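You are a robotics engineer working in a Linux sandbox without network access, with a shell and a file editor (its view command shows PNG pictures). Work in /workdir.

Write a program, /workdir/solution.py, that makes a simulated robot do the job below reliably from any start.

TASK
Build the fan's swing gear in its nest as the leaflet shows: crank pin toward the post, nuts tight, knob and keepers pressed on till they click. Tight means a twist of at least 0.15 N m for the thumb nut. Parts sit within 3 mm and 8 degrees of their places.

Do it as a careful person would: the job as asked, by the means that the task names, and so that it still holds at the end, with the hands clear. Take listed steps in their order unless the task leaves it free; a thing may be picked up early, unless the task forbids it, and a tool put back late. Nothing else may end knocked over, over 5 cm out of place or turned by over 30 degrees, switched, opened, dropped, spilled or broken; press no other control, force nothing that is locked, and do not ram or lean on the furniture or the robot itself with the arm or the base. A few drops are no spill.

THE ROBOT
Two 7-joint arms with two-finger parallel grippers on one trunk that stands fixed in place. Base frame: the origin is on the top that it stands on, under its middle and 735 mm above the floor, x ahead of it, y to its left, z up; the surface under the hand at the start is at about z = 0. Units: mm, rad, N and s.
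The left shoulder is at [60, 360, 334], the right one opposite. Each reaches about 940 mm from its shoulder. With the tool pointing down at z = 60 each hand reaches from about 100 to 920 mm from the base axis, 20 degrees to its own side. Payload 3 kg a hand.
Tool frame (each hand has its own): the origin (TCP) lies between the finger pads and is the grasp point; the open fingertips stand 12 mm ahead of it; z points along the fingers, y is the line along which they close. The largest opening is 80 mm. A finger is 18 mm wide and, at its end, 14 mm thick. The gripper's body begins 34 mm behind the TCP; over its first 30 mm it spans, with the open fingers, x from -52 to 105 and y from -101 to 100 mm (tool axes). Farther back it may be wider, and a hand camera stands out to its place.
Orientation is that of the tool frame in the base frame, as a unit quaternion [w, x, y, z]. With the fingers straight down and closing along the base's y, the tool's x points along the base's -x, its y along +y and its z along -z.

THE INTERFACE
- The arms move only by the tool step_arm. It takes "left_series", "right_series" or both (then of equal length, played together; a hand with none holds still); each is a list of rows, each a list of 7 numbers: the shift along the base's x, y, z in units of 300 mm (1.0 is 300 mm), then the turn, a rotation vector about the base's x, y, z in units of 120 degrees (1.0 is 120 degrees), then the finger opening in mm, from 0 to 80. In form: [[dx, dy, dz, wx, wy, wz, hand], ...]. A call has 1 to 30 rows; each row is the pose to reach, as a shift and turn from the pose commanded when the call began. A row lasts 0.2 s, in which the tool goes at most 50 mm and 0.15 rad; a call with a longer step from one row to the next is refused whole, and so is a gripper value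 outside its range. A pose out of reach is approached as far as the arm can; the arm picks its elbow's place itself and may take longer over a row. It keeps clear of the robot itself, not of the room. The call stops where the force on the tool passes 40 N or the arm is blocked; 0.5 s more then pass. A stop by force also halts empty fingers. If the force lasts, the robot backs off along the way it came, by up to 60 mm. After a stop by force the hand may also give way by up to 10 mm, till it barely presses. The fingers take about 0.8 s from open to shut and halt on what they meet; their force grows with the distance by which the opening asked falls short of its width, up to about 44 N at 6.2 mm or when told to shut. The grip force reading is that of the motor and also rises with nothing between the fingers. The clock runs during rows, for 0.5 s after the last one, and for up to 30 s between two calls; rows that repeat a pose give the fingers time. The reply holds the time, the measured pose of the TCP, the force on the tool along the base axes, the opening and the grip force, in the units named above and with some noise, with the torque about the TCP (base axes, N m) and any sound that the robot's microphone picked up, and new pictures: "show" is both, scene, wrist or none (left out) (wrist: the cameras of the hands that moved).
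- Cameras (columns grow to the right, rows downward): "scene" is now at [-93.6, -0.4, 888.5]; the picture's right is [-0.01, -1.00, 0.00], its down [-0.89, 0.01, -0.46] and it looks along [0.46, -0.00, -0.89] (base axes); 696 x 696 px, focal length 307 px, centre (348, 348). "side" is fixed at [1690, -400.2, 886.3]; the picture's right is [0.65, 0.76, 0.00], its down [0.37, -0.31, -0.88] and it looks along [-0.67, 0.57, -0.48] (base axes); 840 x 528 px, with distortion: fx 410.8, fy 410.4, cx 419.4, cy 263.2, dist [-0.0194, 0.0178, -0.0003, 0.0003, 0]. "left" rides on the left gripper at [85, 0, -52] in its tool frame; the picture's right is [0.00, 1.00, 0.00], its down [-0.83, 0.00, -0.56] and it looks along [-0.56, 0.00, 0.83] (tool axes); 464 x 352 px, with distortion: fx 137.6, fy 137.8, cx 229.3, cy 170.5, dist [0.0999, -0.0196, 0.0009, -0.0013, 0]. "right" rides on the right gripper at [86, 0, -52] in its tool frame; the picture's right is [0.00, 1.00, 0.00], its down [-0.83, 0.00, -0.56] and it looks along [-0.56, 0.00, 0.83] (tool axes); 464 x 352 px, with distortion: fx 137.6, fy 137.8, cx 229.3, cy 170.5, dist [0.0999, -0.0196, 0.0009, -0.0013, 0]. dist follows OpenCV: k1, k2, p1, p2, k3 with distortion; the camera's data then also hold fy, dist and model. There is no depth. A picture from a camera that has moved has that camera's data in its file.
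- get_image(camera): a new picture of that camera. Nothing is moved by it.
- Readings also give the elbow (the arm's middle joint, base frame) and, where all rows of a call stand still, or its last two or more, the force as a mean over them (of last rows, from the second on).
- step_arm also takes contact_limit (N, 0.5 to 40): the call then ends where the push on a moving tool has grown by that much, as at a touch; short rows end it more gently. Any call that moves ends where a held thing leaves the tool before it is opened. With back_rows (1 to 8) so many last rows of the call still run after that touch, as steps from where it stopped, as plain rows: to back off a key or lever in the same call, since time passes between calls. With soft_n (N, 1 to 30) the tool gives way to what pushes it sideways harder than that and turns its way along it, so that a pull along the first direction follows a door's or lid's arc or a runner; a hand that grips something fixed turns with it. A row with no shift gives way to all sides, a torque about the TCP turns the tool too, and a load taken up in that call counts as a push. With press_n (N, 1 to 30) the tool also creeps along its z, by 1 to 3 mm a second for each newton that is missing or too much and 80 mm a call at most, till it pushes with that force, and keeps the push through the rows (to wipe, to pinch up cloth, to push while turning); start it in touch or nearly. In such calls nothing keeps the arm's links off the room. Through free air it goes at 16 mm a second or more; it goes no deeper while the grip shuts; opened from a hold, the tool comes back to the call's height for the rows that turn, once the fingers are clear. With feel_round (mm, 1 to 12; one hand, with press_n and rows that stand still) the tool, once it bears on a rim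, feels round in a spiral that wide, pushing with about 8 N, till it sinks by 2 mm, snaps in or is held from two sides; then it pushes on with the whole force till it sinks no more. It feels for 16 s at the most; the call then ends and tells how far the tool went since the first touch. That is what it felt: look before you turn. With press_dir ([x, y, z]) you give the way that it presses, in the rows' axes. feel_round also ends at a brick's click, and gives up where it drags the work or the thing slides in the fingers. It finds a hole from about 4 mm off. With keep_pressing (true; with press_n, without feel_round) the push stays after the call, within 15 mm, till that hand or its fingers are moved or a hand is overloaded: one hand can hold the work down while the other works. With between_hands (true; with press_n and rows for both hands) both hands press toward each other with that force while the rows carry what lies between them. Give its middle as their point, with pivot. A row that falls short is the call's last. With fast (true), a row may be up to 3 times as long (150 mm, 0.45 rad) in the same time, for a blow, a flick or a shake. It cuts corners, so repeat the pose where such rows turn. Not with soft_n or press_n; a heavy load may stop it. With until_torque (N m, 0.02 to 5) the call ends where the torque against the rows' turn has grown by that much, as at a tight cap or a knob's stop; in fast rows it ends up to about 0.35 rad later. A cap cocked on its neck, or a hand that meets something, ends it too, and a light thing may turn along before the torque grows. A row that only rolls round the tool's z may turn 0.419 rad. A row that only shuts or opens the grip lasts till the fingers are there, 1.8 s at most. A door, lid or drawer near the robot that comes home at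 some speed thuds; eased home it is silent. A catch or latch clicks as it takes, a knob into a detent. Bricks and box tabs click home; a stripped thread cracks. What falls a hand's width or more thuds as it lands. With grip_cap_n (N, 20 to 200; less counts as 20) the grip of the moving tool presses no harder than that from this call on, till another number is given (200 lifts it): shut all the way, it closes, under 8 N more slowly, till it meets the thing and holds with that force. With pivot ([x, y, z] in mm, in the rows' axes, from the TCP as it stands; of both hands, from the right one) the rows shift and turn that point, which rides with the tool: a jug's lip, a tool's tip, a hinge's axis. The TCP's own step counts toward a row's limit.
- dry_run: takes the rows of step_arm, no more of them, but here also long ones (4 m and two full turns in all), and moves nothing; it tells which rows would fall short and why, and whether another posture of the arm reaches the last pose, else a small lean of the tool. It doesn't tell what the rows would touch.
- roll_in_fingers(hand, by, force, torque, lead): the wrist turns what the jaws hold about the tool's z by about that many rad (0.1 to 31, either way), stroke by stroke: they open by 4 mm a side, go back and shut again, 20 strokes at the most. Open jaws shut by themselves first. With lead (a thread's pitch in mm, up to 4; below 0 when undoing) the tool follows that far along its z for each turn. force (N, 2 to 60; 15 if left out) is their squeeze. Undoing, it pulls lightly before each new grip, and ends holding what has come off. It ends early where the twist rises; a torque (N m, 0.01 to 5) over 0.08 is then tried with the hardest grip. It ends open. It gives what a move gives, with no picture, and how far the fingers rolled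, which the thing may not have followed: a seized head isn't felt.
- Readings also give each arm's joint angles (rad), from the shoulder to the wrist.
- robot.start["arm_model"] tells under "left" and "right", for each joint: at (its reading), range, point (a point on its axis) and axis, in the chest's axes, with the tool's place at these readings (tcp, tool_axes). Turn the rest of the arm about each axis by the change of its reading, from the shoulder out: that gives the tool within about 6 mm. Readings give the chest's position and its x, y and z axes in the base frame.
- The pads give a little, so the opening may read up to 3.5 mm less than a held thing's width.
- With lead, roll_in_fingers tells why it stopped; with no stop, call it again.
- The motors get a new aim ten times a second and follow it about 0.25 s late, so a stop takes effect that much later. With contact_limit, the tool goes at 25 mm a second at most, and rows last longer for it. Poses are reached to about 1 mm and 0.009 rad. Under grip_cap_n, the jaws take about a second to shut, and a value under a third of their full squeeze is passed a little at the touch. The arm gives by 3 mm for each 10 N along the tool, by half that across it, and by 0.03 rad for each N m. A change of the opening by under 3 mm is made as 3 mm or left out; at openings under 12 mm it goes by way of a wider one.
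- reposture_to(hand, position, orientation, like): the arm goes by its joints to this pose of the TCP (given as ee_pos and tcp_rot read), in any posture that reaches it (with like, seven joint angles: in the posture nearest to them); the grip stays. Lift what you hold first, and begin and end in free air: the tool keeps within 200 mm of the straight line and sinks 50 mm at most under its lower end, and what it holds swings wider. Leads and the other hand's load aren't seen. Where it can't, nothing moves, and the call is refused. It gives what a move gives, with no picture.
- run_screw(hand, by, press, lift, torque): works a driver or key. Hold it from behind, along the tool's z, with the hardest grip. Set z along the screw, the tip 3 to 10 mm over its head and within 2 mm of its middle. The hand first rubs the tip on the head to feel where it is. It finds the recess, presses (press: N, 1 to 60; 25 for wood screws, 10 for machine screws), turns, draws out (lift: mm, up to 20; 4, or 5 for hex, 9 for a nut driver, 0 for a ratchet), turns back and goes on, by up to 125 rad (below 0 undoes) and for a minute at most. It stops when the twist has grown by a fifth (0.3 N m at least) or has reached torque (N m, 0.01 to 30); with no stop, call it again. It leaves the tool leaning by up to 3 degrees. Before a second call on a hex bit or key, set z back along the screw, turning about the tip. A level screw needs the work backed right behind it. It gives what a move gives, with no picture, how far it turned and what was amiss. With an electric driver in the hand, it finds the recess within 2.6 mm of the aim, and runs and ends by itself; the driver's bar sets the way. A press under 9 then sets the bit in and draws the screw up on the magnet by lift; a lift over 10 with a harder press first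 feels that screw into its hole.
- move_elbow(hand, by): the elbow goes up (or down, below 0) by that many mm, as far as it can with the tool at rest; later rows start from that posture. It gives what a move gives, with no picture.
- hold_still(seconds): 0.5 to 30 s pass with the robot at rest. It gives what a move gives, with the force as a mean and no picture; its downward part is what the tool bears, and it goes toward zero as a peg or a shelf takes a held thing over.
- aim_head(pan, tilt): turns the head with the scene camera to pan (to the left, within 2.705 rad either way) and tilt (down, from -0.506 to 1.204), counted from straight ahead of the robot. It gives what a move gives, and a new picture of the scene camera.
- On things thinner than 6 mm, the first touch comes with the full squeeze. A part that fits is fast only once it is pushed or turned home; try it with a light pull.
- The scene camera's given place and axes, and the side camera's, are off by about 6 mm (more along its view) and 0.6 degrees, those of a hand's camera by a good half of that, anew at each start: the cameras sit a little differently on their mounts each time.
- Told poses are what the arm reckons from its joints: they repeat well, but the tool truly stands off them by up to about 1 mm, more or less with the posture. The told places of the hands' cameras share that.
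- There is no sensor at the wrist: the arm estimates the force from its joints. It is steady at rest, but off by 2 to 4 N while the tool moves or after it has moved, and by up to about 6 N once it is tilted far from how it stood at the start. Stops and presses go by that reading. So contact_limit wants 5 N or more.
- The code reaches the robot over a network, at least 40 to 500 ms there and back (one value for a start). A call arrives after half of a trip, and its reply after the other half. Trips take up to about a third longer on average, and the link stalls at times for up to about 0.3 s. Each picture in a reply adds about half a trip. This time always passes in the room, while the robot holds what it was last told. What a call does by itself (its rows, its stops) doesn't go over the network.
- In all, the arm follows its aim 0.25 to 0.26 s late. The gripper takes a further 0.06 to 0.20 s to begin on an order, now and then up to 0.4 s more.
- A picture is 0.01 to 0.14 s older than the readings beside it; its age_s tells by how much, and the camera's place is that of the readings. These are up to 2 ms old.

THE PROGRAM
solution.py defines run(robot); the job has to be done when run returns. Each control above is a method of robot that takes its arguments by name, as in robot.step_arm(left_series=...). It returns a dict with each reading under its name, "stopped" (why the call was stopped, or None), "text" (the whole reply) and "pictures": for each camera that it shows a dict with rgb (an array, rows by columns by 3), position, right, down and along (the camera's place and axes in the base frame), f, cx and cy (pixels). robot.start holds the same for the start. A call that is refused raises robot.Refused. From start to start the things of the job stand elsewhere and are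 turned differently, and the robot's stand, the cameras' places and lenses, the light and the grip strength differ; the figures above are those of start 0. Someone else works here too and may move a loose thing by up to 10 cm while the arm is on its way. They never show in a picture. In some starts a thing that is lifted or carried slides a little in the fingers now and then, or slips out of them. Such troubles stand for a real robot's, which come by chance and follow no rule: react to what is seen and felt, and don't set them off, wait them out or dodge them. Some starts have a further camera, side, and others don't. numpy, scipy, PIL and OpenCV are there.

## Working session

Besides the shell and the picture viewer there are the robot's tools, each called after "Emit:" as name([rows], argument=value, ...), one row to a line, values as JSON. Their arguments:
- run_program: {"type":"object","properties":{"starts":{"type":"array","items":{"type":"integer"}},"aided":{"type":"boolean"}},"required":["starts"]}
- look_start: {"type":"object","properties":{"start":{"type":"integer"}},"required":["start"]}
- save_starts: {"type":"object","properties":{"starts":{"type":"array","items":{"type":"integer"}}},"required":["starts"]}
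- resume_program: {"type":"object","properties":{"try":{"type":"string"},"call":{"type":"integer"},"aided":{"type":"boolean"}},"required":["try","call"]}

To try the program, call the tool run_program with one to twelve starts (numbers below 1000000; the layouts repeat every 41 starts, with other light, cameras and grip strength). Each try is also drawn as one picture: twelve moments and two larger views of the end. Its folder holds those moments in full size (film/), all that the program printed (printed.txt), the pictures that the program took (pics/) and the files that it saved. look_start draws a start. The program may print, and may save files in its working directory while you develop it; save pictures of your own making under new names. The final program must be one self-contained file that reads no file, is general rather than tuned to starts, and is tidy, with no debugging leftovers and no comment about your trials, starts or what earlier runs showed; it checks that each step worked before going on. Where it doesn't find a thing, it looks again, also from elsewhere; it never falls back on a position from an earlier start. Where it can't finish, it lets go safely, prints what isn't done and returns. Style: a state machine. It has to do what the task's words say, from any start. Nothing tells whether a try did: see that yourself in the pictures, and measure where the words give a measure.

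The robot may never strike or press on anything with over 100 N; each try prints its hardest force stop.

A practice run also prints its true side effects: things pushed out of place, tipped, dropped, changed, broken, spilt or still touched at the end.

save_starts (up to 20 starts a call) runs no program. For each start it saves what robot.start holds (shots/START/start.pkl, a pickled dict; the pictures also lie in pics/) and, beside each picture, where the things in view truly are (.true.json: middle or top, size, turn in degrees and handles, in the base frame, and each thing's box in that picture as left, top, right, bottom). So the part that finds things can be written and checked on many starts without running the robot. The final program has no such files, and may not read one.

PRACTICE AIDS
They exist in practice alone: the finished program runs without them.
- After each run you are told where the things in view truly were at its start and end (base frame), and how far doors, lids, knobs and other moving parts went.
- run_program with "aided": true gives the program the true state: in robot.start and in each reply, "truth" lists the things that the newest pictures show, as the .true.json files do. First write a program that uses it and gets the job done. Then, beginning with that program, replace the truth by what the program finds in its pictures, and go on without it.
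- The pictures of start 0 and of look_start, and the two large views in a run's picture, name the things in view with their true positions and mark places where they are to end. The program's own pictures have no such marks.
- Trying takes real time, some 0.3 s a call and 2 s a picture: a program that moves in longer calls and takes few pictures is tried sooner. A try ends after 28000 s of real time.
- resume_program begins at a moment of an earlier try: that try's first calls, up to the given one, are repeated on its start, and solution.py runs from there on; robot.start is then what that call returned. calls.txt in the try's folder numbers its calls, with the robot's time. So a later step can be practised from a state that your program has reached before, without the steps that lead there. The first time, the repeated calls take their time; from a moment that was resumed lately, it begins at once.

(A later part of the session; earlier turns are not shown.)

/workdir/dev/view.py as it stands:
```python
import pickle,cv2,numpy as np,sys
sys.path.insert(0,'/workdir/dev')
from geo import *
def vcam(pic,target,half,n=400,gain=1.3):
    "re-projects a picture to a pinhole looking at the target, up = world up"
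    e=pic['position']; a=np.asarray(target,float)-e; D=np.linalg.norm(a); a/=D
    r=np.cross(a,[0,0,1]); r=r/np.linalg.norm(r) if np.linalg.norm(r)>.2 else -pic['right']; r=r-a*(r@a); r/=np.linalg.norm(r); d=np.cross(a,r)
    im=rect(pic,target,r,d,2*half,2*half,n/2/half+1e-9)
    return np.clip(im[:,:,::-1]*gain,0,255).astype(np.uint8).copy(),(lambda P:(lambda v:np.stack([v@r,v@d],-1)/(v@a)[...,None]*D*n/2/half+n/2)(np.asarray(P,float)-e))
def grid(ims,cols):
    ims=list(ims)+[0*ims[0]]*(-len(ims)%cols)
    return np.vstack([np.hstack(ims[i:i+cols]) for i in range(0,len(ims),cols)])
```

```bash
cd /workdir && cat src/75_scout.py src/35_parts.py; cat dev/audit.py dev/offline.py; cat /tmp/k6.py
```

```text
# ---------------------------------------------------------------- keeping a map of the loose parts

# Large parts come first, so that no small one is seen in a corner of them.
SEARCH_ORDER = [LID, CRANK, SHAFT, LINK, SPINDLE, IDLER, WORM_GEAR, NUT, AXLE, KEEPER, KNOB, SPRING]
NEAR_SPOTS = [(70, 330), (70, 120), (70, -180), (70, -380), (-130, -170), (-130, -400)]
FAR_SPOTS = [(0, -560), (-280, -130), (-280, 130), (-130, 100), (-130, 330), (0, 470)]
# Thin, shiny parts show less of their colour.
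LEAST_CONTRAST = {SPRING: 0.27, SPINDLE: 0.35, AXLE: 0.35, SHAFT: 0.4}


class Scout:
    """Finds the parts that are not on the map, and checks those that are."""

    def __init__(self, cell):
        self.cell = cell
        self.random = np.random.default_rng(0)

    def missing(self):
        wanted = Counter(kind for kind, _ in STEPS)
        wanted.subtract(part.kind for part in self.cell.loose + self.cell.fitted)
        return [kind for kind in SEARCH_ORDER for _ in range(wanted[kind])]

    def close_up(self, kind, point, earlier, yaws=()):
        """One more picture of a place, with the hand above any part whose place is not known."""
        floor = max([LOOK_HEIGHT] + [BOARD_TOP + 15 + other.height for other in self.missing()])
        distance = max(80, 2.2 * kind.shape.radius + 30)
        slant = rad(45 if earlier else 10)
        return self.cell.look_at(point, distance, slant, CLOSE_SIGHT, floor, yaws=yaws, unlike=earlier)

    def near(self, part):
        """Where a part is, as close pictures show it within some mm of its place on the map, and how clearly."""
        pictures, others = [], self.cell.things(part)
        shifts, spread = lattice(3, 3, 8, 1) + 4 * UP, (1, 1, 1, 0.03, 0.03, 0.03 * (part.kind.fits is not None))
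        for _ in range(3):
            pictures.append(self.close_up(part.kind, part.centre, pictures))
            if len(pictures) > 1:
                shift = shifts[sum(picture.edge_match(part, shifts, others, 2) for picture in pictures).argmax()]
                fits = [fit_body(Part(part.kind, pose), pictures, spread, others, reaches=(2.5, 2, 1.5, 1.5))
                        for pose in (part.pose, part.pose.shifted(shift))]
                pose, support = fits[int(fits[1][1] > fits[0][1] + 0.03)]
                found = Part(part.kind, pose)
                dev('  near seat', found.centre - part.centre, np.degrees(rot_log(pose.R @ part.pose.R.T)), round(support, 2), 'TRUE', [(t[0] - part.centre, t[1:]) for t in true(pictures[-1], part.kind)])  #DEV
                if support > 0.3 and found.lies_at(part.pose):
                    break
        return found, support

    def settled(self, part):
        """A part that all but lies on the ground is laid on it. A round one that has fallen has its y made level."""
        if part.pose.axis[2] < 0.95 and angle_between(part.laid_down().axis, part.pose.axis) < rad(6):
            part.pose = part.laid_down()
        if part.kind.fits is None and abs(part.pose.axis[2]) < 0.999:
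            part.pose = part.pose @ Pose(R=rot_z(np.arctan2(part.pose.R[2, 1], part.pose.R[2, 0])))
        gap = self.cell.height_of(part)
        if abs(gap) < 2.5:
            part.pose = part.pose.raised(-gap)
        return part

    def inspect(self, kind, point):
        """Looks closely at a place, and maps the part if it is there. Returns whether it is.

        A cap looks much the same from all sides, so it always gets a third look, end on if it lies.
        """
        search, pictures, yaws = Search(self.cell, kind), [], ()
        for _ in range(3):
            pictures.append(self.close_up(kind, point, pictures, yaws))
            score, point = search.meeting_point(pictures[-2:], point)
            dev('  inspect', kind.name, point, round(score, 2))  #DEV
            if score < 0.1:
                return False
            if len(pictures) > 1:
                fit = search.best_fit(pictures, point)
                dev('  fit', kind.name, Part(kind, fit.pose).centre, fit.pose.axis, round(np.degrees(fit.pose.yaw)), np.round(fit[::2] + fit[3:], 2), true(pictures[-1], kind))  #DEV
                if kind in CAPS and len(pictures) < 3:
                    x, y, z = fit.pose.axis
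                    yaws = np.arctan2(y, x) + vec(0, np.pi) if abs(z) < 0.7 else ()
                elif fit.contrast > LEAST_CONTRAST.get(kind, 0.5) and fit.support > 0.35 and fit.score > 0.75:
                    self.cell.loose.append(self.settled(Part(kind, fit.pose)))
                    return True
        return False

    def follow_up(self, kind, views, rejected):
        """Inspects the likeliest places at which some pictures show a kind of part."""
        search, tries = Search(self.cell, kind), 0
        sightings = [seen for view in views for seen in search.sightings(view)]
        for _, point in sorted(sightings, key=lambda seen: -seen[0]):
            if tries < 3 and all(np.linalg.norm(point - old) > 30 for old in rejected):
                dev('  sighting', kind.name, point, round(_, 2))  #DEV
                tries += 1
                try:
                    if self.inspect(kind, point):
                        return
                except NoView:
                    pass
                rejected.append(point)

    def survey(self, around=None):
        """Looks over the table in widening rounds till no part is missing, first round a point if one is given."""
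        cell, rejected = self.cell, defaultdict(list)
        rounds = [[cell.board((*spot, 0)) for spot in spots] for spots in (NEAR_SPOTS, FAR_SPOTS, NEAR_SPOTS)]
        if around is not None:
            rounds.insert(0, [vec(*around[:2], cell.board.p[2])])
        for spots in rounds:
            if self.missing():
                views = [cell.look_at(spot + self.random.normal(0, 10, 3) * (1, 1, 0), 150, rad(28)) for spot in spots]
                for kind in self.missing():
                    self.follow_up(kind, views, rejected[kind])


# ---------------------------------------------------------------- the parts
# The board's frame has its origin in the middle of the board's top; the case's frame is the same while
# the case sits in its nest. The post is toward -y. Each round part has its axis along its own z.

BOARD_TOP, WALL_Y = 12.0, -660.0
SPINDLE_Y, AXLE_Y, CRANK_Y, POST_Y, SLOT_Y, STUD_X, CRANK_THROW = 32.0, 6.0, -24.0, -88.0, 51.4, 41.0, 7.0
SIDES = (1, -1)

CASE = Shape(
    Box((-29, 29), (-53, 63), (0, 12), holes=[(0, y, 2.7) for y in (SPINDLE_Y, AXLE_Y, CRANK_Y)]),
    Box((-29, 29), (-53, -50), (12, 26)), Box((-29, 29), (60, 63), (12, 26)), Box((-11, 11), (-99, -53), (0, 8)),
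    Cylinder(6, 8, 52, (0, POST_Y)), Cylinder(2.9, 52, 66, (0, POST_Y)),
    *[Box((26 * s, 29 * s), y, (12, top)) for s in SIDES
      for y, top in (((-53, 46.9), 26), ((46.9, 55.9), 17.2), ((55.9, 63), 26))],
    *[Cylinder(r, z0, z1, (STUD_X * s, 0)) for s in SIDES for r, z0, z1 in ((8, 0, 45), (2.7, 45, 61))])
FIXTURES = [
    Shape(Box((-20, 20), (63.5, 77), (0, 10)), Box((-15, 15), (-113, -99.5), (0, 10)),
          *[Box((29.5 * s, 43 * s), y, (0, 10)) for s in SIDES for y in ((-50, -18), (8, 40))]),
    Shape(*[Box((x - 1.5, x + 1.5), (158, 182), (0, 15)) for x in (-88, -31)]),
    *[Shape(Box((x - 13, x + 13), (y - 13, y + 13), (0, 9))) for x, y in ((-90, 250), (-90, 320), (30, 240))],
    Shape(*[Box((-32, -18), (y - 4, y + 4), (0, 8)) for y in (-178.5, -221.5)]),
    Shape(Cylinder(3.7, 0, 3.5, (-100, -170)))]
BOARD = Shape(Box((-160, 160), (-420, 420), (-BOARD_TOP, 0)))
BOARD_SIDES = Shape(Box((-160, 160), (-420, 420), (-30, -7)))
LABEL = Shape(Box((-159, -137), (-57, 57), (-1, 0)))
TABLE = Box((-410, 300), (WALL_Y + 8, 515), (-100, 200))
LEAFLET, LEAFLET_PLACE = Shape(Box((0, 200), (-228, 228), (0, 305))), Pose((171, 0, -BOARD_TOP), rot_y(rad(29)))


class Kind:
    """A kind of part.

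    grip, width: the point that goes between the pads, and what they close on.
    spare: the height and width of other places by which it can be taken.
    entry: how far above its seat it first meets anything.
    proud: how far above its seat it rests till it is screwed or pressed on.
    sides: the headings from which it can be gripped (None: any).
    fits: the turns about its z that leave it looking the same (None: any).
    tilt: how its z leans when it rests on the bare board.
    home: the pose that its holder on the board gives it.
    """

    def __init__(self, name, colour, solids, grip, width, entry, proud=0, sides=None, fits=None, two_ended=False,
                 tilt=0, home=None, spare=()):
        self.name, self.colour, self.shape = name, colour, Shape(*solids)
        self.grip, self.width, self.entry, self.proud = vec(*grip), width, entry, proud
        self.sides, self.fits, self.two_ended, self.tilt, self.home = sides, fits, two_ended, rad(tilt), home
        self.spare, self.flip = spare, Pose().turned(rot_y(np.pi), self.shape.centre)
        self.height = np.ptp(self.shape.creases[0][:, 2])
        self.girth = np.sort(np.ptp(self.shape.creases[0], axis=0))[1]


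ALONG_X, ALONG_Y = rot_y(np.pi / 2), rot_z(-np.pi / 2)
SHAFT = Kind('worm shaft', 'grey', [Cylinder(6.8, -47, -31.5), Cylinder(3.8, -31.5, 36), Cylinder(5.5, -24, 24)],
             (0, 0, -41), 14, 11, tilt=90, home=Pose((-60, 170, 14), ALONG_X), spare=[(0, 11)])
AXLE = Kind('idler axle', 'brass', [Cylinder(2.7, 0, 38.6)],
            (0, 0, 30), 5.5, 9, two_ended=True, tilt=90, home=Pose((-90, 320, 0)), spare=[(19, 5.5), (39, 5.5)])
SPINDLE = Kind('clutch spindle', 'grey',
               [Cylinder(2.7, 0, 9), Cylinder(7.7, 9, 15), Cylinder(3.9, 15, 54.5), Cylinder(2.7, 54.5, 63)],
               (0, 0, 42), 8, 9, tilt=90, home=Pose((-90, 250, 0)), spare=[(12, 15.4), (29, 8), (52, 8)])
IDLER = Kind('idler gear', 'red', [Cylinder(18, 0, 6.2, bore=2.9), Cylinder(8.1, 6.2, 22.3, bore=2.9)],
             (0, 0, 18), 16, 30, spare=[(3, 35.5)])
CRANK = Kind('crank gear', 'grey',
             [Cylinder(2.7, 0, 16), Cylinder(22.2, 16, 22), Cylinder(5.8, 22, 39.5), Cylinder(10.9, 39.5, 49.5),
              Cylinder(2.7, 49.5, 63.3, (CRANK_THROW, 0))],
             (0, 0, 43.5), 22, 15, fits=[0], tilt=39, spare=[(19, 44)])
WORM_GEAR = Kind('worm gear', 'green', [Cylinder(14.1, 0, 6.1, bore=3.9), Cylinder(7.6, 6.1, 15.6, bore=3.9)],
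                 (0, 0, 14), 15, 48, spare=[(3, 28)])
SPRING = Kind('clutch spring', 'grey', [Cylinder(6.1, 0, 9.7, bore=4.7)], (0, 0, 8), 12.5, 32, two_ended=True)
LID = Kind('lid', 'grey',
           [Box((-63, 53), (-29, 29), (19, 22), holes=[(-SPINDLE_Y, 0, 4.6), (-CRANK_Y, 0, 11.7)]),
            Box((-63, -60), (-29, 29), (0, 19)), Box((50, 53), (-29, 29), (0, 19)),
            *[Box((-63, 53), (26 * s, 29 * s), (0, 19)) for s in SIDES],
            *[Box((-7, 7), (29 * s, 36 * s), (19, 22)) for s in SIDES],
            *[Cylinder(9, 19, 22, (0, STUD_X * s), bore=4.1) for s in SIDES]],
           (-23, 0, 13), 58, 21, sides=[0, 180], fits=[0])
NUT = Kind('thumb nut', 'brass', [Cylinder(6, 0, 4, bore=3.4), Cylinder(12.6, 4, 13, bore=3.4)],
           (0, 0, 9), 24.5, 13, proud=6.5)
LINK = Kind('link', 'grey',
            [Box((-23.5, 23.5), (-6, 6), (0, 5)), *[Cylinder(7.5, 0, 5, (28.5 * s, 0), bore=3.8) for s in SIDES]],
            (0, 0, 4.5), 12, 14, sides=[0, 180], fits=[0, 180], two_ended=True, home=Pose((-25, -200, 8), ALONG_Y))
KNOB = Kind('pull knob', 'grey', [Cylinder(10, 0, 6, bore=3), Cylinder(10, 6, 17.6)], (0, 0, 13), 20, 9, proud=2.5)
KEEPER = Kind('keeper', 'blue', [Cylinder(6.5, 0, 6, bore=3), Cylinder(6.5, 6, 11.6)], (0, 0, 8), 13, 9, proud=2)
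CAPS = (KNOB, KEEPER)

# The leaflet's steps: each part and its seat in the case's frame.
STEPS = [(SHAFT, Pose((0, SLOT_Y, 21), ALONG_X)),
         (AXLE, Pose((0, AXLE_Y, 3))), (SPINDLE, Pose((0, SPINDLE_Y, 3))),
         (IDLER, Pose((0, AXLE_Y, 12))),
         (CRANK, Pose((0, CRANK_Y, 3), ALONG_Y)), (WORM_GEAR, Pose((0, SPINDLE_Y, 18))),
         (SPRING, Pose((0, SPINDLE_Y, 34))),
         (LID, Pose((0, 0, 26), ALONG_Y)),
         (NUT, Pose((STUD_X, 0, 48))), (NUT, Pose((-STUD_X, 0, 48))),
         (LINK, Pose((0, (CRANK_Y - CRANK_THROW + POST_Y) / 2, 52.3), ALONG_Y)),
         (KNOB, Pose((0, SPINDLE_Y, 57.5))),
         (KEEPER, Pose((0, CRANK_Y - CRANK_THROW, 57.3))), (KEEPER, Pose((0, POST_Y, 57.3)))]


class Part(Body):
    def __init__(self, kind, pose):
        super().__init__(kind.shape, pose, kind.colour)
        self.kind = kind

    def lies_at(self, pose):
        shift = np.linalg.norm(self.centre - pose(self.shape.centre))
        return shift < 3 and angle_between(self.pose.axis, pose.axis) < rad(8)
import sys,glob,re
for f in sorted(glob.glob(f'/workdir/runs/{sys.argv[1]}_*/dev.txt')):
    L=open(f).read().split('\n'); drops=[]; last=None; st=[]
    for l in L:
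        if l.startswith('    drop'): last=float(l.split()[1])
        elif l.startswith('[') and last is not None: drops.append(last); last=None
        m=re.match(r'\[(\d+)\].*step (\d+) .*: (rake|set_down|recover|press_on_top)$',l)
        if m: st.append(f'{m[3]}{m[2]}@{m[1]}')
    snd=[re.sub(r".*heard: ",'',l).strip("']") for l in L if 'SOUND' in l and 'heard' in l]
    print(f.split('/')[-2],'twist',drops,'heard',snd,' '.join(st))
# a cell and pictures rebuilt from the folder of a tidy run
exec(open('/workdir/dev/load.py').read())
import json
def offline(run):
    j=ck('036_start27',523,'choose'); c=j.cell; c.loose=[]; c.fitted=[]
    for l in c.lenses.values(): l.correction=Pose()
    P={}
    for f in glob.glob(f'/workdir/runs/{run}/pics/*.json'):
        n,h=f.split('/')[-1][:-5].split('_')[:2]
        if h in HANDS and int(n):
            d=json.load(open(f)); d['rgb']=np.frombuffer(open(f[:-5]+'.png','rb').read(),np.uint8); P[int(n)]=d,h
    def pic(n,opening=80):
        d,h=P[n]; d={**d,'rgb':cv2.imdecode(d['rgb'],1)[...,::-1].copy()}; p=Picture(d,c.lenses[h],opening); p.n=n; p.truth=None; return p
    ns=sorted(P); c.board=c.case.pose=Pose((330,0,12))
    k=next(i for i,n in enumerate(ns) if c.find_case(pic(n)))
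    print('support',c.calibrate([pic(n) for n in ns[k+1:k+9]]),c.board.p)
    return j,pic,ns
exec(open('/workdir/dev/load.py').read())
ims=[]
j=ck('040_start448',545,'choose'); P=pics('040_start448',j); part=[p for p in j.cell.loose if p.kind is KEEPER][0]
ns=[p.n for p in P if 'survey' in p.tag and np.linalg.norm(p.camera.p[:2]-(335,-375))<110 and p.camera.p[2]<120]
for n in ns[-3:]+[116,117,118]: ims.append(overlay(P[n],part,16,250,centre=vec(335,-375,6) if n<115 else None,dots=False,gain=1.4))
for n in (121,122,123): ims.append(overlay(P[n],part,16,250,centre=vec(359,-248,18),dots=False,gain=1.4))
j=ck('040_start414',354,'verify'); P=pics('040_start414',j)
for n in (84,85,86): ims.append(overlay(P[n],j.part,24,250))
cv2.imwrite('/tmp/o.png',V.grid(ims,6)); print(ns)
```

```bash
cd /workdir && cat src/30_shapes.py src/60_cell.py; ls runs | tail -30
```

```text
# ---------------------------------------------------------------- shapes

class Cylinder:
    """An upright cylinder with an optional bore."""

    def __init__(self, radius, z0, z1, at=(0, 0), bore=0.0):
        self.radius, self.z0, self.z1, self.at, self.bore = radius, z0, z1, vec(*at), bore
        self.holes = [(*at, bore)] if bore else []

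    def distance(self, points):
        r = np.hypot(points[..., 0] - self.at[0], points[..., 1] - self.at[1])
        out = np.maximum(r - self.radius, self.bore - r) if self.bore else r - self.radius
        along = np.maximum(self.z0 - points[..., 2], points[..., 2] - self.z1)
        return np.hypot(np.maximum(out, 0), np.maximum(along, 0)) + np.minimum(np.maximum(out, along), 0)

    def creases(self):
        return [circle(r, (*self.at, z)) for r in (self.radius, self.bore) if r for z in (self.z0, self.z1)]

    @cached_property
    def hull(self):
        return np.vstack([circle(self.radius, (*self.at, z))[0][::2] for z in (self.z0, self.z1)])

    def outline(self, eye):
        x, y = eye[:2] - self.at
        sides = np.arctan2(y, x) + vec(1, -1) * np.arccos(self.radius / max(self.radius, np.hypot(x, y)))
        feet = self.at + self.radius * np.stack([np.cos(sides), np.sin(sides)], 1)
        return [segment((*foot, self.z0), (*foot, self.z1)) for foot in feet]


class Box:
    """A box along the axes, with optional upright holes given as (x, y, radius)."""

    def __init__(self, x, y, z, holes=()):
        self.low, self.high = np.sort(np.array([x, y, z], float)).T
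        self.z0, self.z1, self.holes = self.low[2], self.high[2], holes

    def distance(self, points):
        out = np.maximum(self.low - points, points - self.high)
        distance = np.linalg.norm(np.maximum(out, 0), axis=-1) + np.minimum(out.max(-1), 0)
        for x, y, radius in self.holes:
            distance = np.maximum(distance, radius - np.hypot(points[..., 0] - x, points[..., 1] - y))
        return distance

    def creases(self):
        corners = [np.where(pick, self.high, self.low) for pick in np.ndindex(2, 2, 2)]
        sides = [segment(corners[i], corners[i + bit]) for bit in (1, 2, 4) for i in range(8) if not i & bit]
        return sides + [circle(radius, (x, y, self.high[2])) for x, y, radius in self.holes]

    @cached_property
    def hull(self):
        return self.grid(40)

    def outline(self, eye):
        return []

    def grid(self, spacing):
        """Points on its faces."""
        axes = [np.linspace(a, b, int((b - a) / spacing) + 2) for a, b in zip(self.low, self.high)]
        points = np.stack(np.meshgrid(*axes), -1).reshape(-1, 3)
        return points[self.distance(points) > -0.01]


def circle(radius, centre):
    a = np.linspace(0, 2 * np.pi, int(np.clip(6 * radius, 16, 64)), endpoint=False)
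    return (centre + radius * np.stack([np.cos(a), np.sin(a), 0 * a], 1),
            np.stack([-np.sin(a), np.cos(a), 0 * a], 1))


def segment(a, b):
    a, b = vec(*a), vec(*b)
    count = int(min(np.linalg.norm(b - a) / 1.5, 32))
    along = (np.arange(count)[:, None] + 0.5) / max(count, 1)
    return a + along * (b - a), 0 * along + unit(b - a)


def peepholes(solid, eye):
    """For each hole through a solid, the points round what an eye sees through it."""
    for x, y, radius in solid.holes:
        ends = np.array([circle(radius, (x, y, z))[0] for z in (solid.z0, solid.z1)])
        crossing = ends + (eye - ends) * (ends[::-1] - ends)[..., 2:] / ((eye - ends)[..., 2:] + 1e-6)
        through = np.linalg.norm(crossing[..., :2] - (x, y), axis=-1) < radius
        if through.sum() > 2:
            yield ends[through]


def joined(curves):
    return np.vstack([p for p, _ in curves]), np.vstack([t for _, t in curves])


class Shape:
    """A union of solids, with the edges that a camera can see of it."""

    def __init__(self, *solids):
        self.solids = solids

    def distance(self, points):
        return np.min([solid.distance(points) for solid in self.solids], 0)

    def all_creases(self):
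        return joined([curve for solid in self.solids for curve in solid.creases()])

    def is_crease(self, points, tangents):
        """False where the solids join flush, or the point lies inside."""
        u = unit(np.cross(tangents, (0.3, 0.5, 0.8)))
        a = np.linspace(0, 2 * np.pi, 16, endpoint=False)[:, None, None]
        share = (self.distance(points + 0.3 * (np.cos(a) * u + np.sin(a) * np.cross(tangents, u))) < 0).mean(0)
        return (np.abs(share - 0.5) > 0.15) & (share < 0.9) & (share > 0.1)

    @cached_property
    def creases(self):
        points, tangents = self.all_creases()
        keep = self.is_crease(points, tangents)
        return points[keep], tangents[keep]

    @cached_property
    def centre(self):
        return (self.creases[0].min(0) + self.creases[0].max(0)) / 2

    @cached_property
    def radius(self):
        return np.linalg.norm(self.creases[0] - self.centre, axis=1).max()

    @cached_property
    def undersides(self):
        """The directions that point down when it lies on a flat top."""
        return ConvexHull(np.vstack([solid.hull for solid in self.solids] + [self.creases[0]])).equations[:, :3]

    def edges(self, eye):
        return joined([self.creases] + [curve for solid in self.solids for curve in solid.outline(eye)])


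class Body:
    """A shape at a pose."""

    def __init__(self, shape, pose, colour='grey'):
        self.shape, self.pose, self.colour = shape, pose, colour

    @property
    def centre(self):
        return self.pose(self.shape.centre)

    @property
    def points(self):
        return self.pose(self.shape.creases[0])

    def distance(self, points):
        return self.shape.distance(self.pose.inv()(points))

    def laid_down(self):
        """The nearest pose in which it would lie on a flat top."""
        normals = self.shape.undersides @ self.pose.R.T
        down = normals[normals[:, 2].argmin()]
        return self.pose.turned(rot_vec(unit(np.cross(UP, down)) * angle_between(down, -UP)), self.centre)

    def gap(self, points, limit):
        """The least distance to some points, up to a limit."""
        for axis, middle in enumerate(self.centre):
            points = points[np.abs(points[:, axis] - middle) < self.shape.radius + limit]
        return self.distance(points).min(initial=limit) if len(points) else limit

    def hides(self, points, eye):
        """Which points lie behind this body as seen from eye."""
        points, eye = self.pose.inv()(points), self.pose.inv()(eye)
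        toward, length = unit(eye - points), np.linalg.norm(eye - points, axis=1)
        travelled, hidden = np.full(len(points), 1.2), np.zeros(len(points), bool)
        live = np.flatnonzero(np.linalg.norm(np.cross(self.shape.centre - points, toward), axis=1) < self.shape.radius)
        while len(live):
            gap = self.shape.distance(points[live] + travelled[live, None] * toward[live])
            hidden[live] = gap < -0.15
            travelled[live] += np.maximum(gap, 1.5)
            live = live[~hidden[live] & (travelled[live] < length[live] - 25)]
        return hidden


FINGERTIP = 12.0


def hand_solids(opening):
    """The gripper in its tool frame: body, camera, the lump opposite it, and the fingers."""
    solids = [Box((-30, 30), (-101, 101), (-100, -34)), Box((70, 98), (-20, 20), (-75, -51)),
              Box((-52, -30), (-20, 20), (-90, -44))]
    for side in (1, -1):
        for x, y, z in ((9, (0, 14), (-6, FINGERTIP)), (10, (3, 22), (-20, -6)), (11, (6, 27), (-34, -20))):
            solids.append(Box((-x, x), side * (opening / 2 + vec(*y)), z))
    return solids


def fingertips(opening):
    return list(product((-9, 9), (-opening / 2 - 14, opening / 2 + 14), [FINGERTIP]))


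@lru_cache
def hand_corners(opening):
    return np.vstack([box.grid(1000) for box in hand_solids(opening)])


@lru_cache
def hand_points(opening):
    """Points on the gripper's surface, in its tool frame."""
    solids = hand_solids(opening)
    return np.vstack([box.grid(6) for box in solids[:3]] + [box.grid(4) for box in solids[3:]])


# ---------------------------------------------------------------- what is where

SIGHT, CLOSE_SIGHT = rad(28), rad(10)
VIEW_HEADINGS, VIEW_LEANS = rad(np.arange(-180, 180, 15)), rad(np.arange(-35, 36, 7))
LOOK_HEIGHT, LEAST_GAP = 50.0, 1.2
HANDY_YAW = {'left': rad(-40), 'right': rad(40)}
FOOT = Shape(Cylinder(74, 0, 400), Box((-150, 30), (-103, 103), (0, 18)), Box((-130, 0), (-85, 85), (0, 100)))
TRUNK = [Body(FOOT, Pose(SHOULDER * (1, side, 0))) for side in SIDES]
TRUNK.append(Body(Shape(Cylinder(53, 0, 70), Box((-150, 70), (-32, 32), (70, 500))), Pose()))


def unhandiness(hand, yaw):
    return 0.15 * abs(wrap(yaw - HANDY_YAW[hand]))


class Cell:
    """The robot and everything known about the table."""

    def __init__(self, robot):
        self.robot, self.reply = robot, robot.start
        self.arms = {hand: Arm(self, hand) for hand in HANDS}
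        self.lenses = {hand: Lens(robot.start['pictures'][hand], self.arms[hand].tool) for hand in HANDS}
        self.board = Pose((330, 0, BOARD_TOP))
        self.case = Body(CASE, self.board)
        self.loose, self.fitted = [], []
        self.active = 'left'
        self.clicked = 0

    def note(self, reply):
        """Keeps a move's readings, and counts the parts that were heard to click on and not to pop off again."""
        self.reply = reply
        heard = str(reply.get('heard'))
        self.clicked += heard.count('snap') + heard.count('click') - heard.count('pop')
        return reply

    def surroundings(self, points):
        """The distance to the leaflet and to the wall beside the table."""
        return np.minimum(self.leaflet().distance(points), points[..., 1] - self.board.p[1] - WALL_Y)

    def leaflet(self):
        return Body(LEAFLET, self.board @ LEAFLET_PLACE, 'any')

    def fixtures(self):
        return [Body(shape, self.board, 'wood') for shape in FIXTURES] + [Body(LABEL, self.board)]

    def rim(self):
        """The board, as it hides what lies on the table beside it."""
        return Body(BOARD, self.board.raised(-1.5))

    def scenery(self):
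        return TRUNK + [self.leaflet()]

    def things(self, *but):
        return [body for body in (self.case, *self.fixtures(), *self.loose, *self.fitted) if body not in but]

    def seat_for(self, kind):
        """The next free seat for a kind of part."""
        return next(self.case.pose @ seat for wanted, seat in STEPS[len(self.fitted):] if wanted is kind)

    def ground(self, points):
        """The height of the board or table under some points."""
        on_board = (np.abs(self.board.inv()(points)[..., :2]) < (160, 420)).all(-1)
        return self.board.p[2] - BOARD_TOP * ~on_board

    def height_of(self, body):
        """How far a body is above the ground."""
        return (body.points[:, 2] - self.ground(body.points)).min()

    def by_the_edge(self, body):
        return np.ptp(self.ground(body.points)) > 0

    def crowding(self, tool, opening, bodies, margin):
        """A cost for how near the hand comes to things on its way down to a pose; None if it would touch."""
        points = tool(hand_points(opening))
        points = points[points[:, 2] < SAFE_HEIGHT]
        if not len(points):
            return 0.0
        if min(Body(BOARD, self.board).distance(points).min(), points[:, 2].min() - self.board.p[2] + BOARD_TOP) < 0.8:
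            return None
        bodies = sorted(bodies, key=lambda body: np.linalg.norm(body.centre - tool.p))
        bodies += [Body(BOARD_SIDES, self.board), self.leaflet()]
        if any(body.gap(points[::3], 2) < LEAST_GAP for body in bodies[:5]):
            return None
        swept = np.vstack([points + UP * up for up in (0, 5, 10, 16, 23, 31, 40, 50)])
        swept = swept[swept[:, 2] < SAFE_HEIGHT]
        gaps = vec(*[body.gap(swept if isinstance(body, Part) else points, 10) for body in bodies])
        return None if gaps.min() < LEAST_GAP else 1.5 * ((1 - gaps / 10) ** 2).sum() + 3 * max(margin - gaps.min(), 0)

    def travel(self, hand, posture):
        self.active = hand
        self.arms[hand].travel(posture)

    def hover(self, point, yaws, above, opening):
        """Brings the handiest hand, fingers down, to some way above a point. Returns its pose at the point."""
        def reach(option):
            found = self.arms[option[0]].posture_for(option[1], SAFE_HEIGHT + FINGERTIP - point[2])
            return found and (found[0], (*option, found[1]))

        found = cheapest([(0.4 * (hand != self.active) + unhandiness(hand, yaw), (hand, tool_pose(point, yaw)))
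                          for hand, yaw in product(HANDS, yaws)], reach)
        if found is None:
            raise Trouble(f'no hand reaches {point.round()}')
        hand, tool, posture = found[1]
        self.travel(hand, posture)
        self.arms[hand].set_opening(opening)
        self.arms[hand].come_down(tool, above, contact_limit=12)
        return tool

    def photo(self, hand):
        data = self.robot.get_image(camera=hand)['pictures'][hand]
        return Picture(data, self.lenses[hand], self.arms[hand].width)

    def viewpoint(self, hand, point, distance, yaw, lean, sight):
        """The tool pose from which the camera sees a point at the angle `sight` from the fingers' direction."""
        tool = tool_pose((0, 0, 0), yaw, lean)
        target = self.lenses[hand].on_tool.p + distance * vec(-np.sin(sight), 0, np.cos(sight))
        return tool.shifted(point - tool(target))

    def clears(self, tool):
        """Whether the open hand stays well above everything near it."""
        points = tool(hand_points(80)[::3])
        for body in self.things():
            near = np.linalg.norm((points - body.centre)[:, :2], axis=1) < body.shape.radius + 20
            if (points[near, 2] < body.points[:, 2].max() + 15).any():
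                return False
        return True

    def look_at(self, point, distance, slant, sight=SIGHT, floor=SAFE_HEIGHT, hands=HANDS, yaws=(), unlike=()):
        """Takes a picture of a point at a slant from the vertical, from another side than some earlier ones."""
        others = [body for body in self.things() + self.scenery() if body.distance(point) > 6]
        around = vec(*point[:2], self.board.p[2] - BOARD_TOP + 2) + lattice(12, 12, 0, 3)
        off_board = around[self.ground(around) < around[:, 2]]
        options = []
        for hand, heading, lean, farther in product(hands, VIEW_HEADINGS, VIEW_LEANS, range(0, 200, 15)):
            tool = self.viewpoint(hand, point, distance + farther, heading, lean, sight)
            eye = tool(self.lenses[hand].on_tool.p)
            cost = 2 * abs(sight - lean - slant) + farther / 50 + 0.6 * (hand != self.active)
            cost += min((2 * abs(wrap(heading - yaw)) for yaw in yaws), default=unhandiness(hand, heading))
            for earlier in unlike:
                cost += 4 * max(0, 0.9 - angle_between(unit(eye - point), unit(earlier.camera.p - point)))
            if tool(hand_corners(80))[:, 2].min() >= floor:
                options.append((cost, (hand, tool, eye)))

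        def reach(option):
            hand, tool, eye = option
            rise = max(SAFE_HEIGHT - tool(hand_corners(80))[:, 2].min(), 0)
            found = self.clears(tool) and self.arms[hand].posture_for(tool, rise)
            if found:
                hidden = any(body.hides(point[None] - 3 * UP, eye)[0] for body in others)
                behind_rim = self.rim().hides(off_board, eye).sum() / len(around)
                return found[0] + 3 * hidden + 15 * behind_rim, (hand, found[1], tool)

        found = cheapest(options, reach)
        if found is None:
            raise NoView(f'no view of {point.round()}')
        hand, posture, tool = found[1]
        self.travel(hand, posture)
        arm = self.arms[hand]
        if arm.opening < 70 or np.linalg.norm(arm.aim.p - tool.p) > 3:
            arm.come_down(tool, 0, opening=80, slack=40)
        return self.photo(hand)

    # -- the case, and the cameras' errors

    def find_case(self, picture):
        """Searches a picture from high above for the case. Returns whether it is there."""
        shifts, found = lattice(130, 220, 0, 3.5), []
        for yaw in rad([-12, -6, 0, 6, 12]):
            case = Body(CASE, Pose(self.board.p, rot_z(yaw)))
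            scores = picture.edge_match(case, shifts, every=8)
            found.append((scores.max(), case.pose.shifted(shifts[scores.argmax()])))
        pose, support = fit_body(Body(CASE, max(found, key=lambda f: f[0])[1]), [picture], (4, 4, 0, 0, 0, 0.06))
        if support > 0.4:
            self.board = self.case.pose = pose
        return support > 0.4

    def bare_board(self, picture):
        """The chroma of the board round the case."""
        pixels = picture.project(self.board(lattice(130, 200, 0, 8)))
        return picture.chroma[picture.indices(pixels)][picture.shows(pixels)]

    def calibrate(self, pictures):
        """Finds the case's place and each camera's error from pictures taken all round the case."""
        slopes, shifts, offsets = [], lattice(12, 12, 16, 2), []
        for picture in pictures:
            offsets.append(shifts[picture.edge_match(self.case, shifts, self.fixtures(), 5).argmax()])
            by_lens = [-picture.told.R * (picture.lens is lens) for lens in self.lenses.values()]
            slopes.append(np.hstack([np.eye(3), *by_lens]))
        prior = np.diag(1 / vec(10, 10, 0.5, 4, 4, 8, 4, 4, 8))
        x = np.linalg.lstsq(np.vstack(slopes + [prior]), np.concatenate(offsets + [np.zeros(9)]), rcond=None)[0]
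        self.board = self.case.pose = self.case.pose.shifted(x[:3])
        for lens, shift in zip(self.lenses.values(), x[3:].reshape(2, 3)):
            lens.correction = lens.correction.shifted(shift)

        def place(x, picture, index):
            first = 6 + 6 * list(self.lenses.values()).index(picture.lens)
            camera = picture.told.shifted(x[18 + 3 * index:][:3]) @ picture.lens.correction @ nudge(x[first:first + 6])
            return camera.inv() @ self.case.pose @ nudge(x)

        views = [(picture, *picture.visible_edges(self.case, self.fixtures()), partial(place, picture=picture, index=i))
                 for i, picture in enumerate(pictures)]
        spread = [2, 2, 0.5, 0, 0, 0.02] + [2, 2, 3, 0.007, 0.007, 0.007] * 2 + [0.25] * 3 * len(pictures)
        x, support = fit_edges(views, spread, (3, 2.5, 2, 1.5, 1.5, 1.5))
        self.board = self.case.pose = self.case.pose @ nudge(x)
        for lens, error in zip(self.lenses.values(), x[6:18].reshape(2, 6)):
            lens.correction = lens.correction @ nudge(error)
            lens.board_chroma = np.median(np.vstack(
                [self.bare_board(picture) for picture in pictures if picture.lens is lens]), 0)
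        return support
036_start22
036_start23
036_start24
036_start25
036_start26
036_start27
036_start28
036_start29
037_start27
038_start30
038_start31
038_start32
038_start33
038_start34
038_start35
038_start36
038_start37
038_start38
038_start39
039_start27
040_start410
040_start411
040_start412
040_start413
040_start414
040_start415
040_start416
040_start417
040_start418
040_start448
```

```bash
cd /workdir && cat dev/load.py dev/harness.py; grep -h '    end' runs/0{36,37,39,40}_*/dev.txt | awk '{print $2,$3,$4}' | wc -l; grep -B3 -A1 '    end' runs/040_start448/dev.txt | cut -c1-260 | tail -60
```

```text
import glob,pickle,sys,time
for f in sorted(glob.glob('/workdir/src/*.py')): exec(compile(open(f).read(),f,'exec'))
sys.path.insert(0,'/workdir/dev')
import view as V
np.set_printoptions(precision=2,suppress=True,linewidth=200)
def q2R(q): return Rotation.from_quat([q[1],q[2],q[3],q[0]]).as_matrix()
def overlay(p,B,half,n=400,centre=None,gain=1.1,dots=True):
    p.rgb; c=p.camera; d={**p.data,'position':c.p,'right':c.R[:,0],'down':c.R[:,1],'along':c.R[:,2]}
    Bs=B if isinstance(B,list) else [B]
    im,f=V.vcam(d,Bs[0].centre if centre is None else centre,half,n,gain)
    for b in Bs if dots else ():
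        for u in f(b.pose(p.visible_edges(b,[o for o in Bs if o is not b])[0])): cv2.circle(im,tuple(np.clip((u*16),-1e6,1e6).astype(int).tolist()),10,(255,0,255),-1,cv2.LINE_AA,4)
    return im[:n,:n]
exec(open('/workdir/dev/harness.py').read())
class NoRobot:
    start=None; Refused=Exception
def ck(run,call,state=None):
    return restore(NoRobot,run,call,state)[0]
def entries(run):
    f=open(f'/workdir/runs/{run}/log.pkl','rb')
    while f.peek(1):
        e=pickle.load(f)
        if isinstance(e,list): yield from e
        else: yield e
class Lazy(Picture):
    def __init__(s,data,lens,opening):
        s.data,s.lens,s.opening=data,lens,opening; s.told=camera_pose(data); s.tool=s.told@lens.on_tool.inv()
    @cached_property
    def rgb(s):
        if s.data['rgb'].ndim<3: s.data['rgb']=cv2.imdecode(s.data['rgb'],1)
        return np.asarray(s.data['rgb'],np.float32)
def pics(run,j):
    out=[]
    for e in entries(run):
        p=Lazy(e['data'],j.cell.lenses[e['hand']],e['opening']); p.truth,p.tag,p.hand,p.call=e['truth'],e['tag'],e['hand'],e['call']; p.n=len(out); out.append(p)
    for l in j.cell.lenses.values():
        if 'board_chroma' not in vars(l): l.board_chroma=np.median(np.vstack([j.cell.bare_board(p) for p in out if p.lens is l and p.tag in('cal','survey')] or [np.array([[.16,-.31]])]),0)
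    return out
def dt(t): return f'{t.p} yaw {np.degrees(tool_yaw(t)):.0f} lean {np.degrees(np.arcsin(t.R[2,0])):.0f}'
def last(run):
    c=pickle.load(open(f'/workdir/runs/{run}/ck.pkl','rb')); k=max(c); return revive(NoRobot,c[k])


import pickle,time,re,copy,io
np.set_printoptions(precision=2,suppress=True,linewidth=200)
DEV_SETBACKS=12;LOG=[];TRACE=[];CK={};TRUTH={};CALLS=[0]
KINDS={k.name:k for k,_ in STEPS}
TN={'gear case lid':'lid','swing link':'link','link keeper':'keeper'}
class Counted:
    def __init__(s,r): s.r=r; s.start=r.start; s.Refused=r.Refused
    def __getattr__(s,n):
        f=getattr(s.r,n)
        def g(**k):
            try: r=f(**k)
            except s.Refused as e: TRACE.append((CALLS[0],n,k,'refused '+str(e))); raise
            CALLS[0]+=1; TRACE.append((CALLS[0],n,k,{a:b for a,b in r.items() if a!='pictures'}))
            snd=[l for l in r.get('text','').split('\n') if re.search('heard|slid|slip|left the|crack',l)]
            if snd: print('   SOUND',CALLS[0],snd)
            return r
        return g
def photo(s,hand):
    r=s.robot.get_image(camera=hand); d=r['pictures'][hand]
    p=Picture(d,s.lenses[hand],s.arms[hand].width); p.n=len(LOG); p.truth=r.get('truth')
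    e=dict(hand=hand,data={**d,'rgb':cv2.imencode('.png',np.asarray(d['rgb']))[1]},opening=p.opening,truth=p.truth,tag=getattr(s,'tag',''),t=s.reply['time_s'],call=CALLS[0])
    with open('log.pkl','ab') as f: pickle.dump(e,f)
    LOG.append(0); return p
Cell.photo=photo
def pack(o):
    if isinstance(o,Pose): return ('#P',o.p,o.R)
    if isinstance(o,Part): return ('#Part',o.kind.name,pack(o.pose),{k:pack(v) for k,v in vars(o).items() if k not in('kind','pose','shape','colour')},id(o))
    if isinstance(o,Plan): return ('#Plan',{k:pack(v) for k,v in o._asdict().items()})
    if isinstance(o,Grip): return ('#G',pack(o.pose),o.width)
    if isinstance(o,Kind): return ('#K',o.name)
    if isinstance(o,Picture): return ('#None',)
    if isinstance(o,(list,tuple)): return type(o)(pack(x) for x in o)
    if isinstance(o,dict): return {k:pack(v) for k,v in o.items()}
    return o
def unpack(o,memo):
    if isinstance(o,tuple) and o and isinstance(o[0],str) and o[0][0]=='#':
        if o[0]=='#None': return None
        if o[0]=='#P': return Pose(o[1],o[2])
        if o[0]=='#K': return KINDS[o[1]]
        if o[0]=='#Part':
            if o[4] not in memo:
                memo[o[4]]=Part(KINDS[o[1]],unpack(o[2],memo)); vars(memo[o[4]]).update(unpack(o[3],memo))
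            return memo[o[4]]
        if o[0]=='#G': return Grip(unpack(o[1],memo),o[2],0)
        d=unpack(o[1],memo)
        if 'grasp' in d: d['grip']=Grip(d.pop('grasp'),d['part'].kind.width,0)
        d.setdefault('opening',d['grip'].wide); d.setdefault('risk',0)
        return Plan(**d)
    if isinstance(o,(list,tuple)): return type(o)(unpack(x,memo) for x in o)
    if isinstance(o,dict): return {k:unpack(v,memo) for k,v in o.items()}
    return o
def snapshot(j):
    c=j.cell
    return copy.deepcopy(pack(dict(job={k:v for k,v in vars(j).items() if k not in('robot','cell','scout') and not callable(v) or isinstance(v,Pose)},
        cell={k:v for k,v in vars(c).items() if k not in('robot','reply','arms','lenses','case')},case=c.case.pose,reply={k:v for k,v in c.reply.items() if k!='pictures'},
        arms={h:{k:v for k,v in vars(a).items() if k not in('cell','robot')} for h,a in c.arms.items()},lenses={h:vars(l) for h,l in c.lenses.items()})))
def revive(robot,d):
    d=unpack(d,{}); j=Job.__new__(Job); c=j.cell=Cell.__new__(Cell); j.robot=c.robot=robot
    vars(j).update(d['job']); vars(c).update(d['cell']); c.reply=d['reply']; c.case=Body(CASE,d['case']); c.arms={}; c.lenses={}
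    for h in HANDS:
        a=c.arms[h]=Arm.__new__(Arm); a.cell,a.robot=c,robot; vars(a).update(d['arms'][h])
        l=c.lenses[h]=Lens.__new__(Lens); vars(l).update(d['lenses'][h])
        if 'error' in vars(l): l.correction=nudge(vars(l).pop('error'))
    j.scout=Scout(c); return j
def restore(robot,run,call,state=None):
    ck=pickle.load(open(f'/workdir/runs/{run}/ck.pkl','rb')); CK.update({k:v for k,v in ck.items() if k[0]<=call})
    key=[k for k in ck if k[0]==call and state in(None,k[2])][0]; CALLS[0]=call
    j=revive(Counted(robot),ck[key]); return j,getattr(j,key[2])
def dump(j):
    pickle.dump(CK,open('ck.pkl','wb')); pickle.dump(TRACE,open('trace.pkl','wb'))
def drive(j,state,until=None):
    try:
        while state:
            n=state.__name__; j.cell.tag=f'{j.step} {n}'; CK[CALLS[0],j.step,n]=snapshot(j)
            print(f'[{CALLS[0]}] t={j.cell.reply["time_s"]:.0f} cpu={time.process_time():.0f} pic={len(LOG)} step {j.step} {STEPS[j.step][0].name if j.step<len(STEPS) else ""}: {n}')
            if until and until(j,n): break
            try: state=state()
            except (Trouble,j.robot.Refused) as t:
                print('  TROUBLE',j.step,t); j.setbacks+=1; state=j.recover
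            if state and j.setbacks>DEV_SETBACKS: print('  TROUBLE gave up'); state=j.give_up()
    finally: dump(j)
def extra(r):
    keys=('time_s','left_','right_','chest','head','truth','picture')
    return [l for l in r['text'].split('\n') if not l.startswith(keys)]
def true(p,kind): return [(np.array(t['centre']),t.get('yaw'),t.get('tilt')) for t in (p.truth or []) if TN.get(t['name'],t['name'])==kind.name]
def dt(t): return f'{t.p} yaw {np.degrees(tool_yaw(t)):.0f} lean {np.degrees(np.arcsin(t.R[2,0])):.0f}'
def dev(*a): print(*[re.sub(r'np\.float\d\d|array','',str(x)) for x in a],flush=True)
def practise(start):
    import sys,traceback
    out=sys.stdout; sys.stdout=open('dev.txt','w'); j,state,*until=start()
    try: drive(j,state,*until)
    except Exception: traceback.print_exc(file=sys.stdout); traceback.print_exc(limit=-2,file=out)
    finally: sys.stdout.close(); sys.stdout=out
    print('step',j.step,'t',round(j.cell.reply['time_s']),'cpu',round(time.process_time()),'MB',__import__('resource').getrusage(0).ru_maxrss//1024,[l[10:60] for l in open('dev.txt').read().split('\n') if 'TROUBLE' in l or 'in its seat' in l][:8])
354
  inspect keeper [ 337.33 -375.41    4.88] 0.65
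  fit keeper [ 336.23 -375.68    7.96] [0.03 1.   0.  ] 88 [1.57 0.83 0.59] []
  inspect keeper [ 337.33 -375.41    4.88] 0.63
    end 1 0.63 0.74
  fit keeper [ 336.27 -375.47    7.64] [-0.02  1.    0.  ] 83 [1.62 0.85 0.65] []
  sighting keeper [ 351.33 -333.41   16.88] 0.65
  inspect keeper [ 351.33 -333.41   16.88] 0.6
  inspect keeper [ 351.33 -334.7    16.88] 0.59
    end 1 0.99 1.02
    end 1 0.69 1.02
  fit keeper [ 350.75 -334.59   16.77] [0. 0. 1.] 0 [1.93 0.82 0.8 ] []
  inspect keeper [ 351.33 -334.7    16.88] 0.6
    end 1 0.99 1.14
    end 1 0.69 1.03
    end 1 0.73 0.98
  fit keeper [ 351.11 -334.89   17.21] [0. 0. 1.] 0 [1.94 0.83 0.67] []
  sighting pull knob [ 227.87 -338.3    16.88] 0.68
  inspect pull knob [ 236.54 -333.96   16.88] 0.56
  inspect pull knob [ 235.09 -333.96   23.88] 0.56
    end 1 0.98 1.02
    end 1 0.68 1.02
  fit pull knob [ 234.98 -335.21   20.55] [0. 0. 1.] 0 [1.87 0.83 0.88] []
  inspect pull knob [ 233.65 -333.96   23.88] 0.57
    end 1 0.98 1.02
    end 1 0.69 1.02
    end 1 0.71 1.0
  fit pull knob [ 234.98 -335.19   20.47] [0. 0. 1.] 0 [1.91 0.83 0.9 ] []
--
  inspect keeper [ 347.03 -377.33    4.88] 0.65
  fit keeper [ 347.68 -375.85    6.47] [-0.11 -0.99 -0.  ] -7 [1.76 0.74 0.56] []
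  inspect keeper [ 347.03 -376.04    4.88] 0.65
    end 1 0.6 0.69
  fit keeper [ 347.74 -375.81    6.61] [0.11 0.99 0.  ] 82 [1.54 0.75 0.66] []
--
[560] t=1501 cpu=119 pic=121 step 13 keeper: find_again
  inspect keeper [ 359.42 -246.95   16.88] 0.6
  inspect keeper [ 359.42 -246.95   16.88] 0.6
    end 1 0.48 1.0
  fit keeper [ 358.7  -247.89   18.27] [0.89 0.46 0.  ] 27 [1.74 0.82 0.66] []
  inspect keeper [ 358.13 -248.24   16.88] 0.61
    end 1 0.44 0.91
    end 1 0.56 0.88
  fit keeper [ 358.82 -247.82   18.43] [0.86 0.52 0.  ] 31 [1.76 0.84 0.69] []grep: runs/037_*/dev.txt: No such file or directory
```

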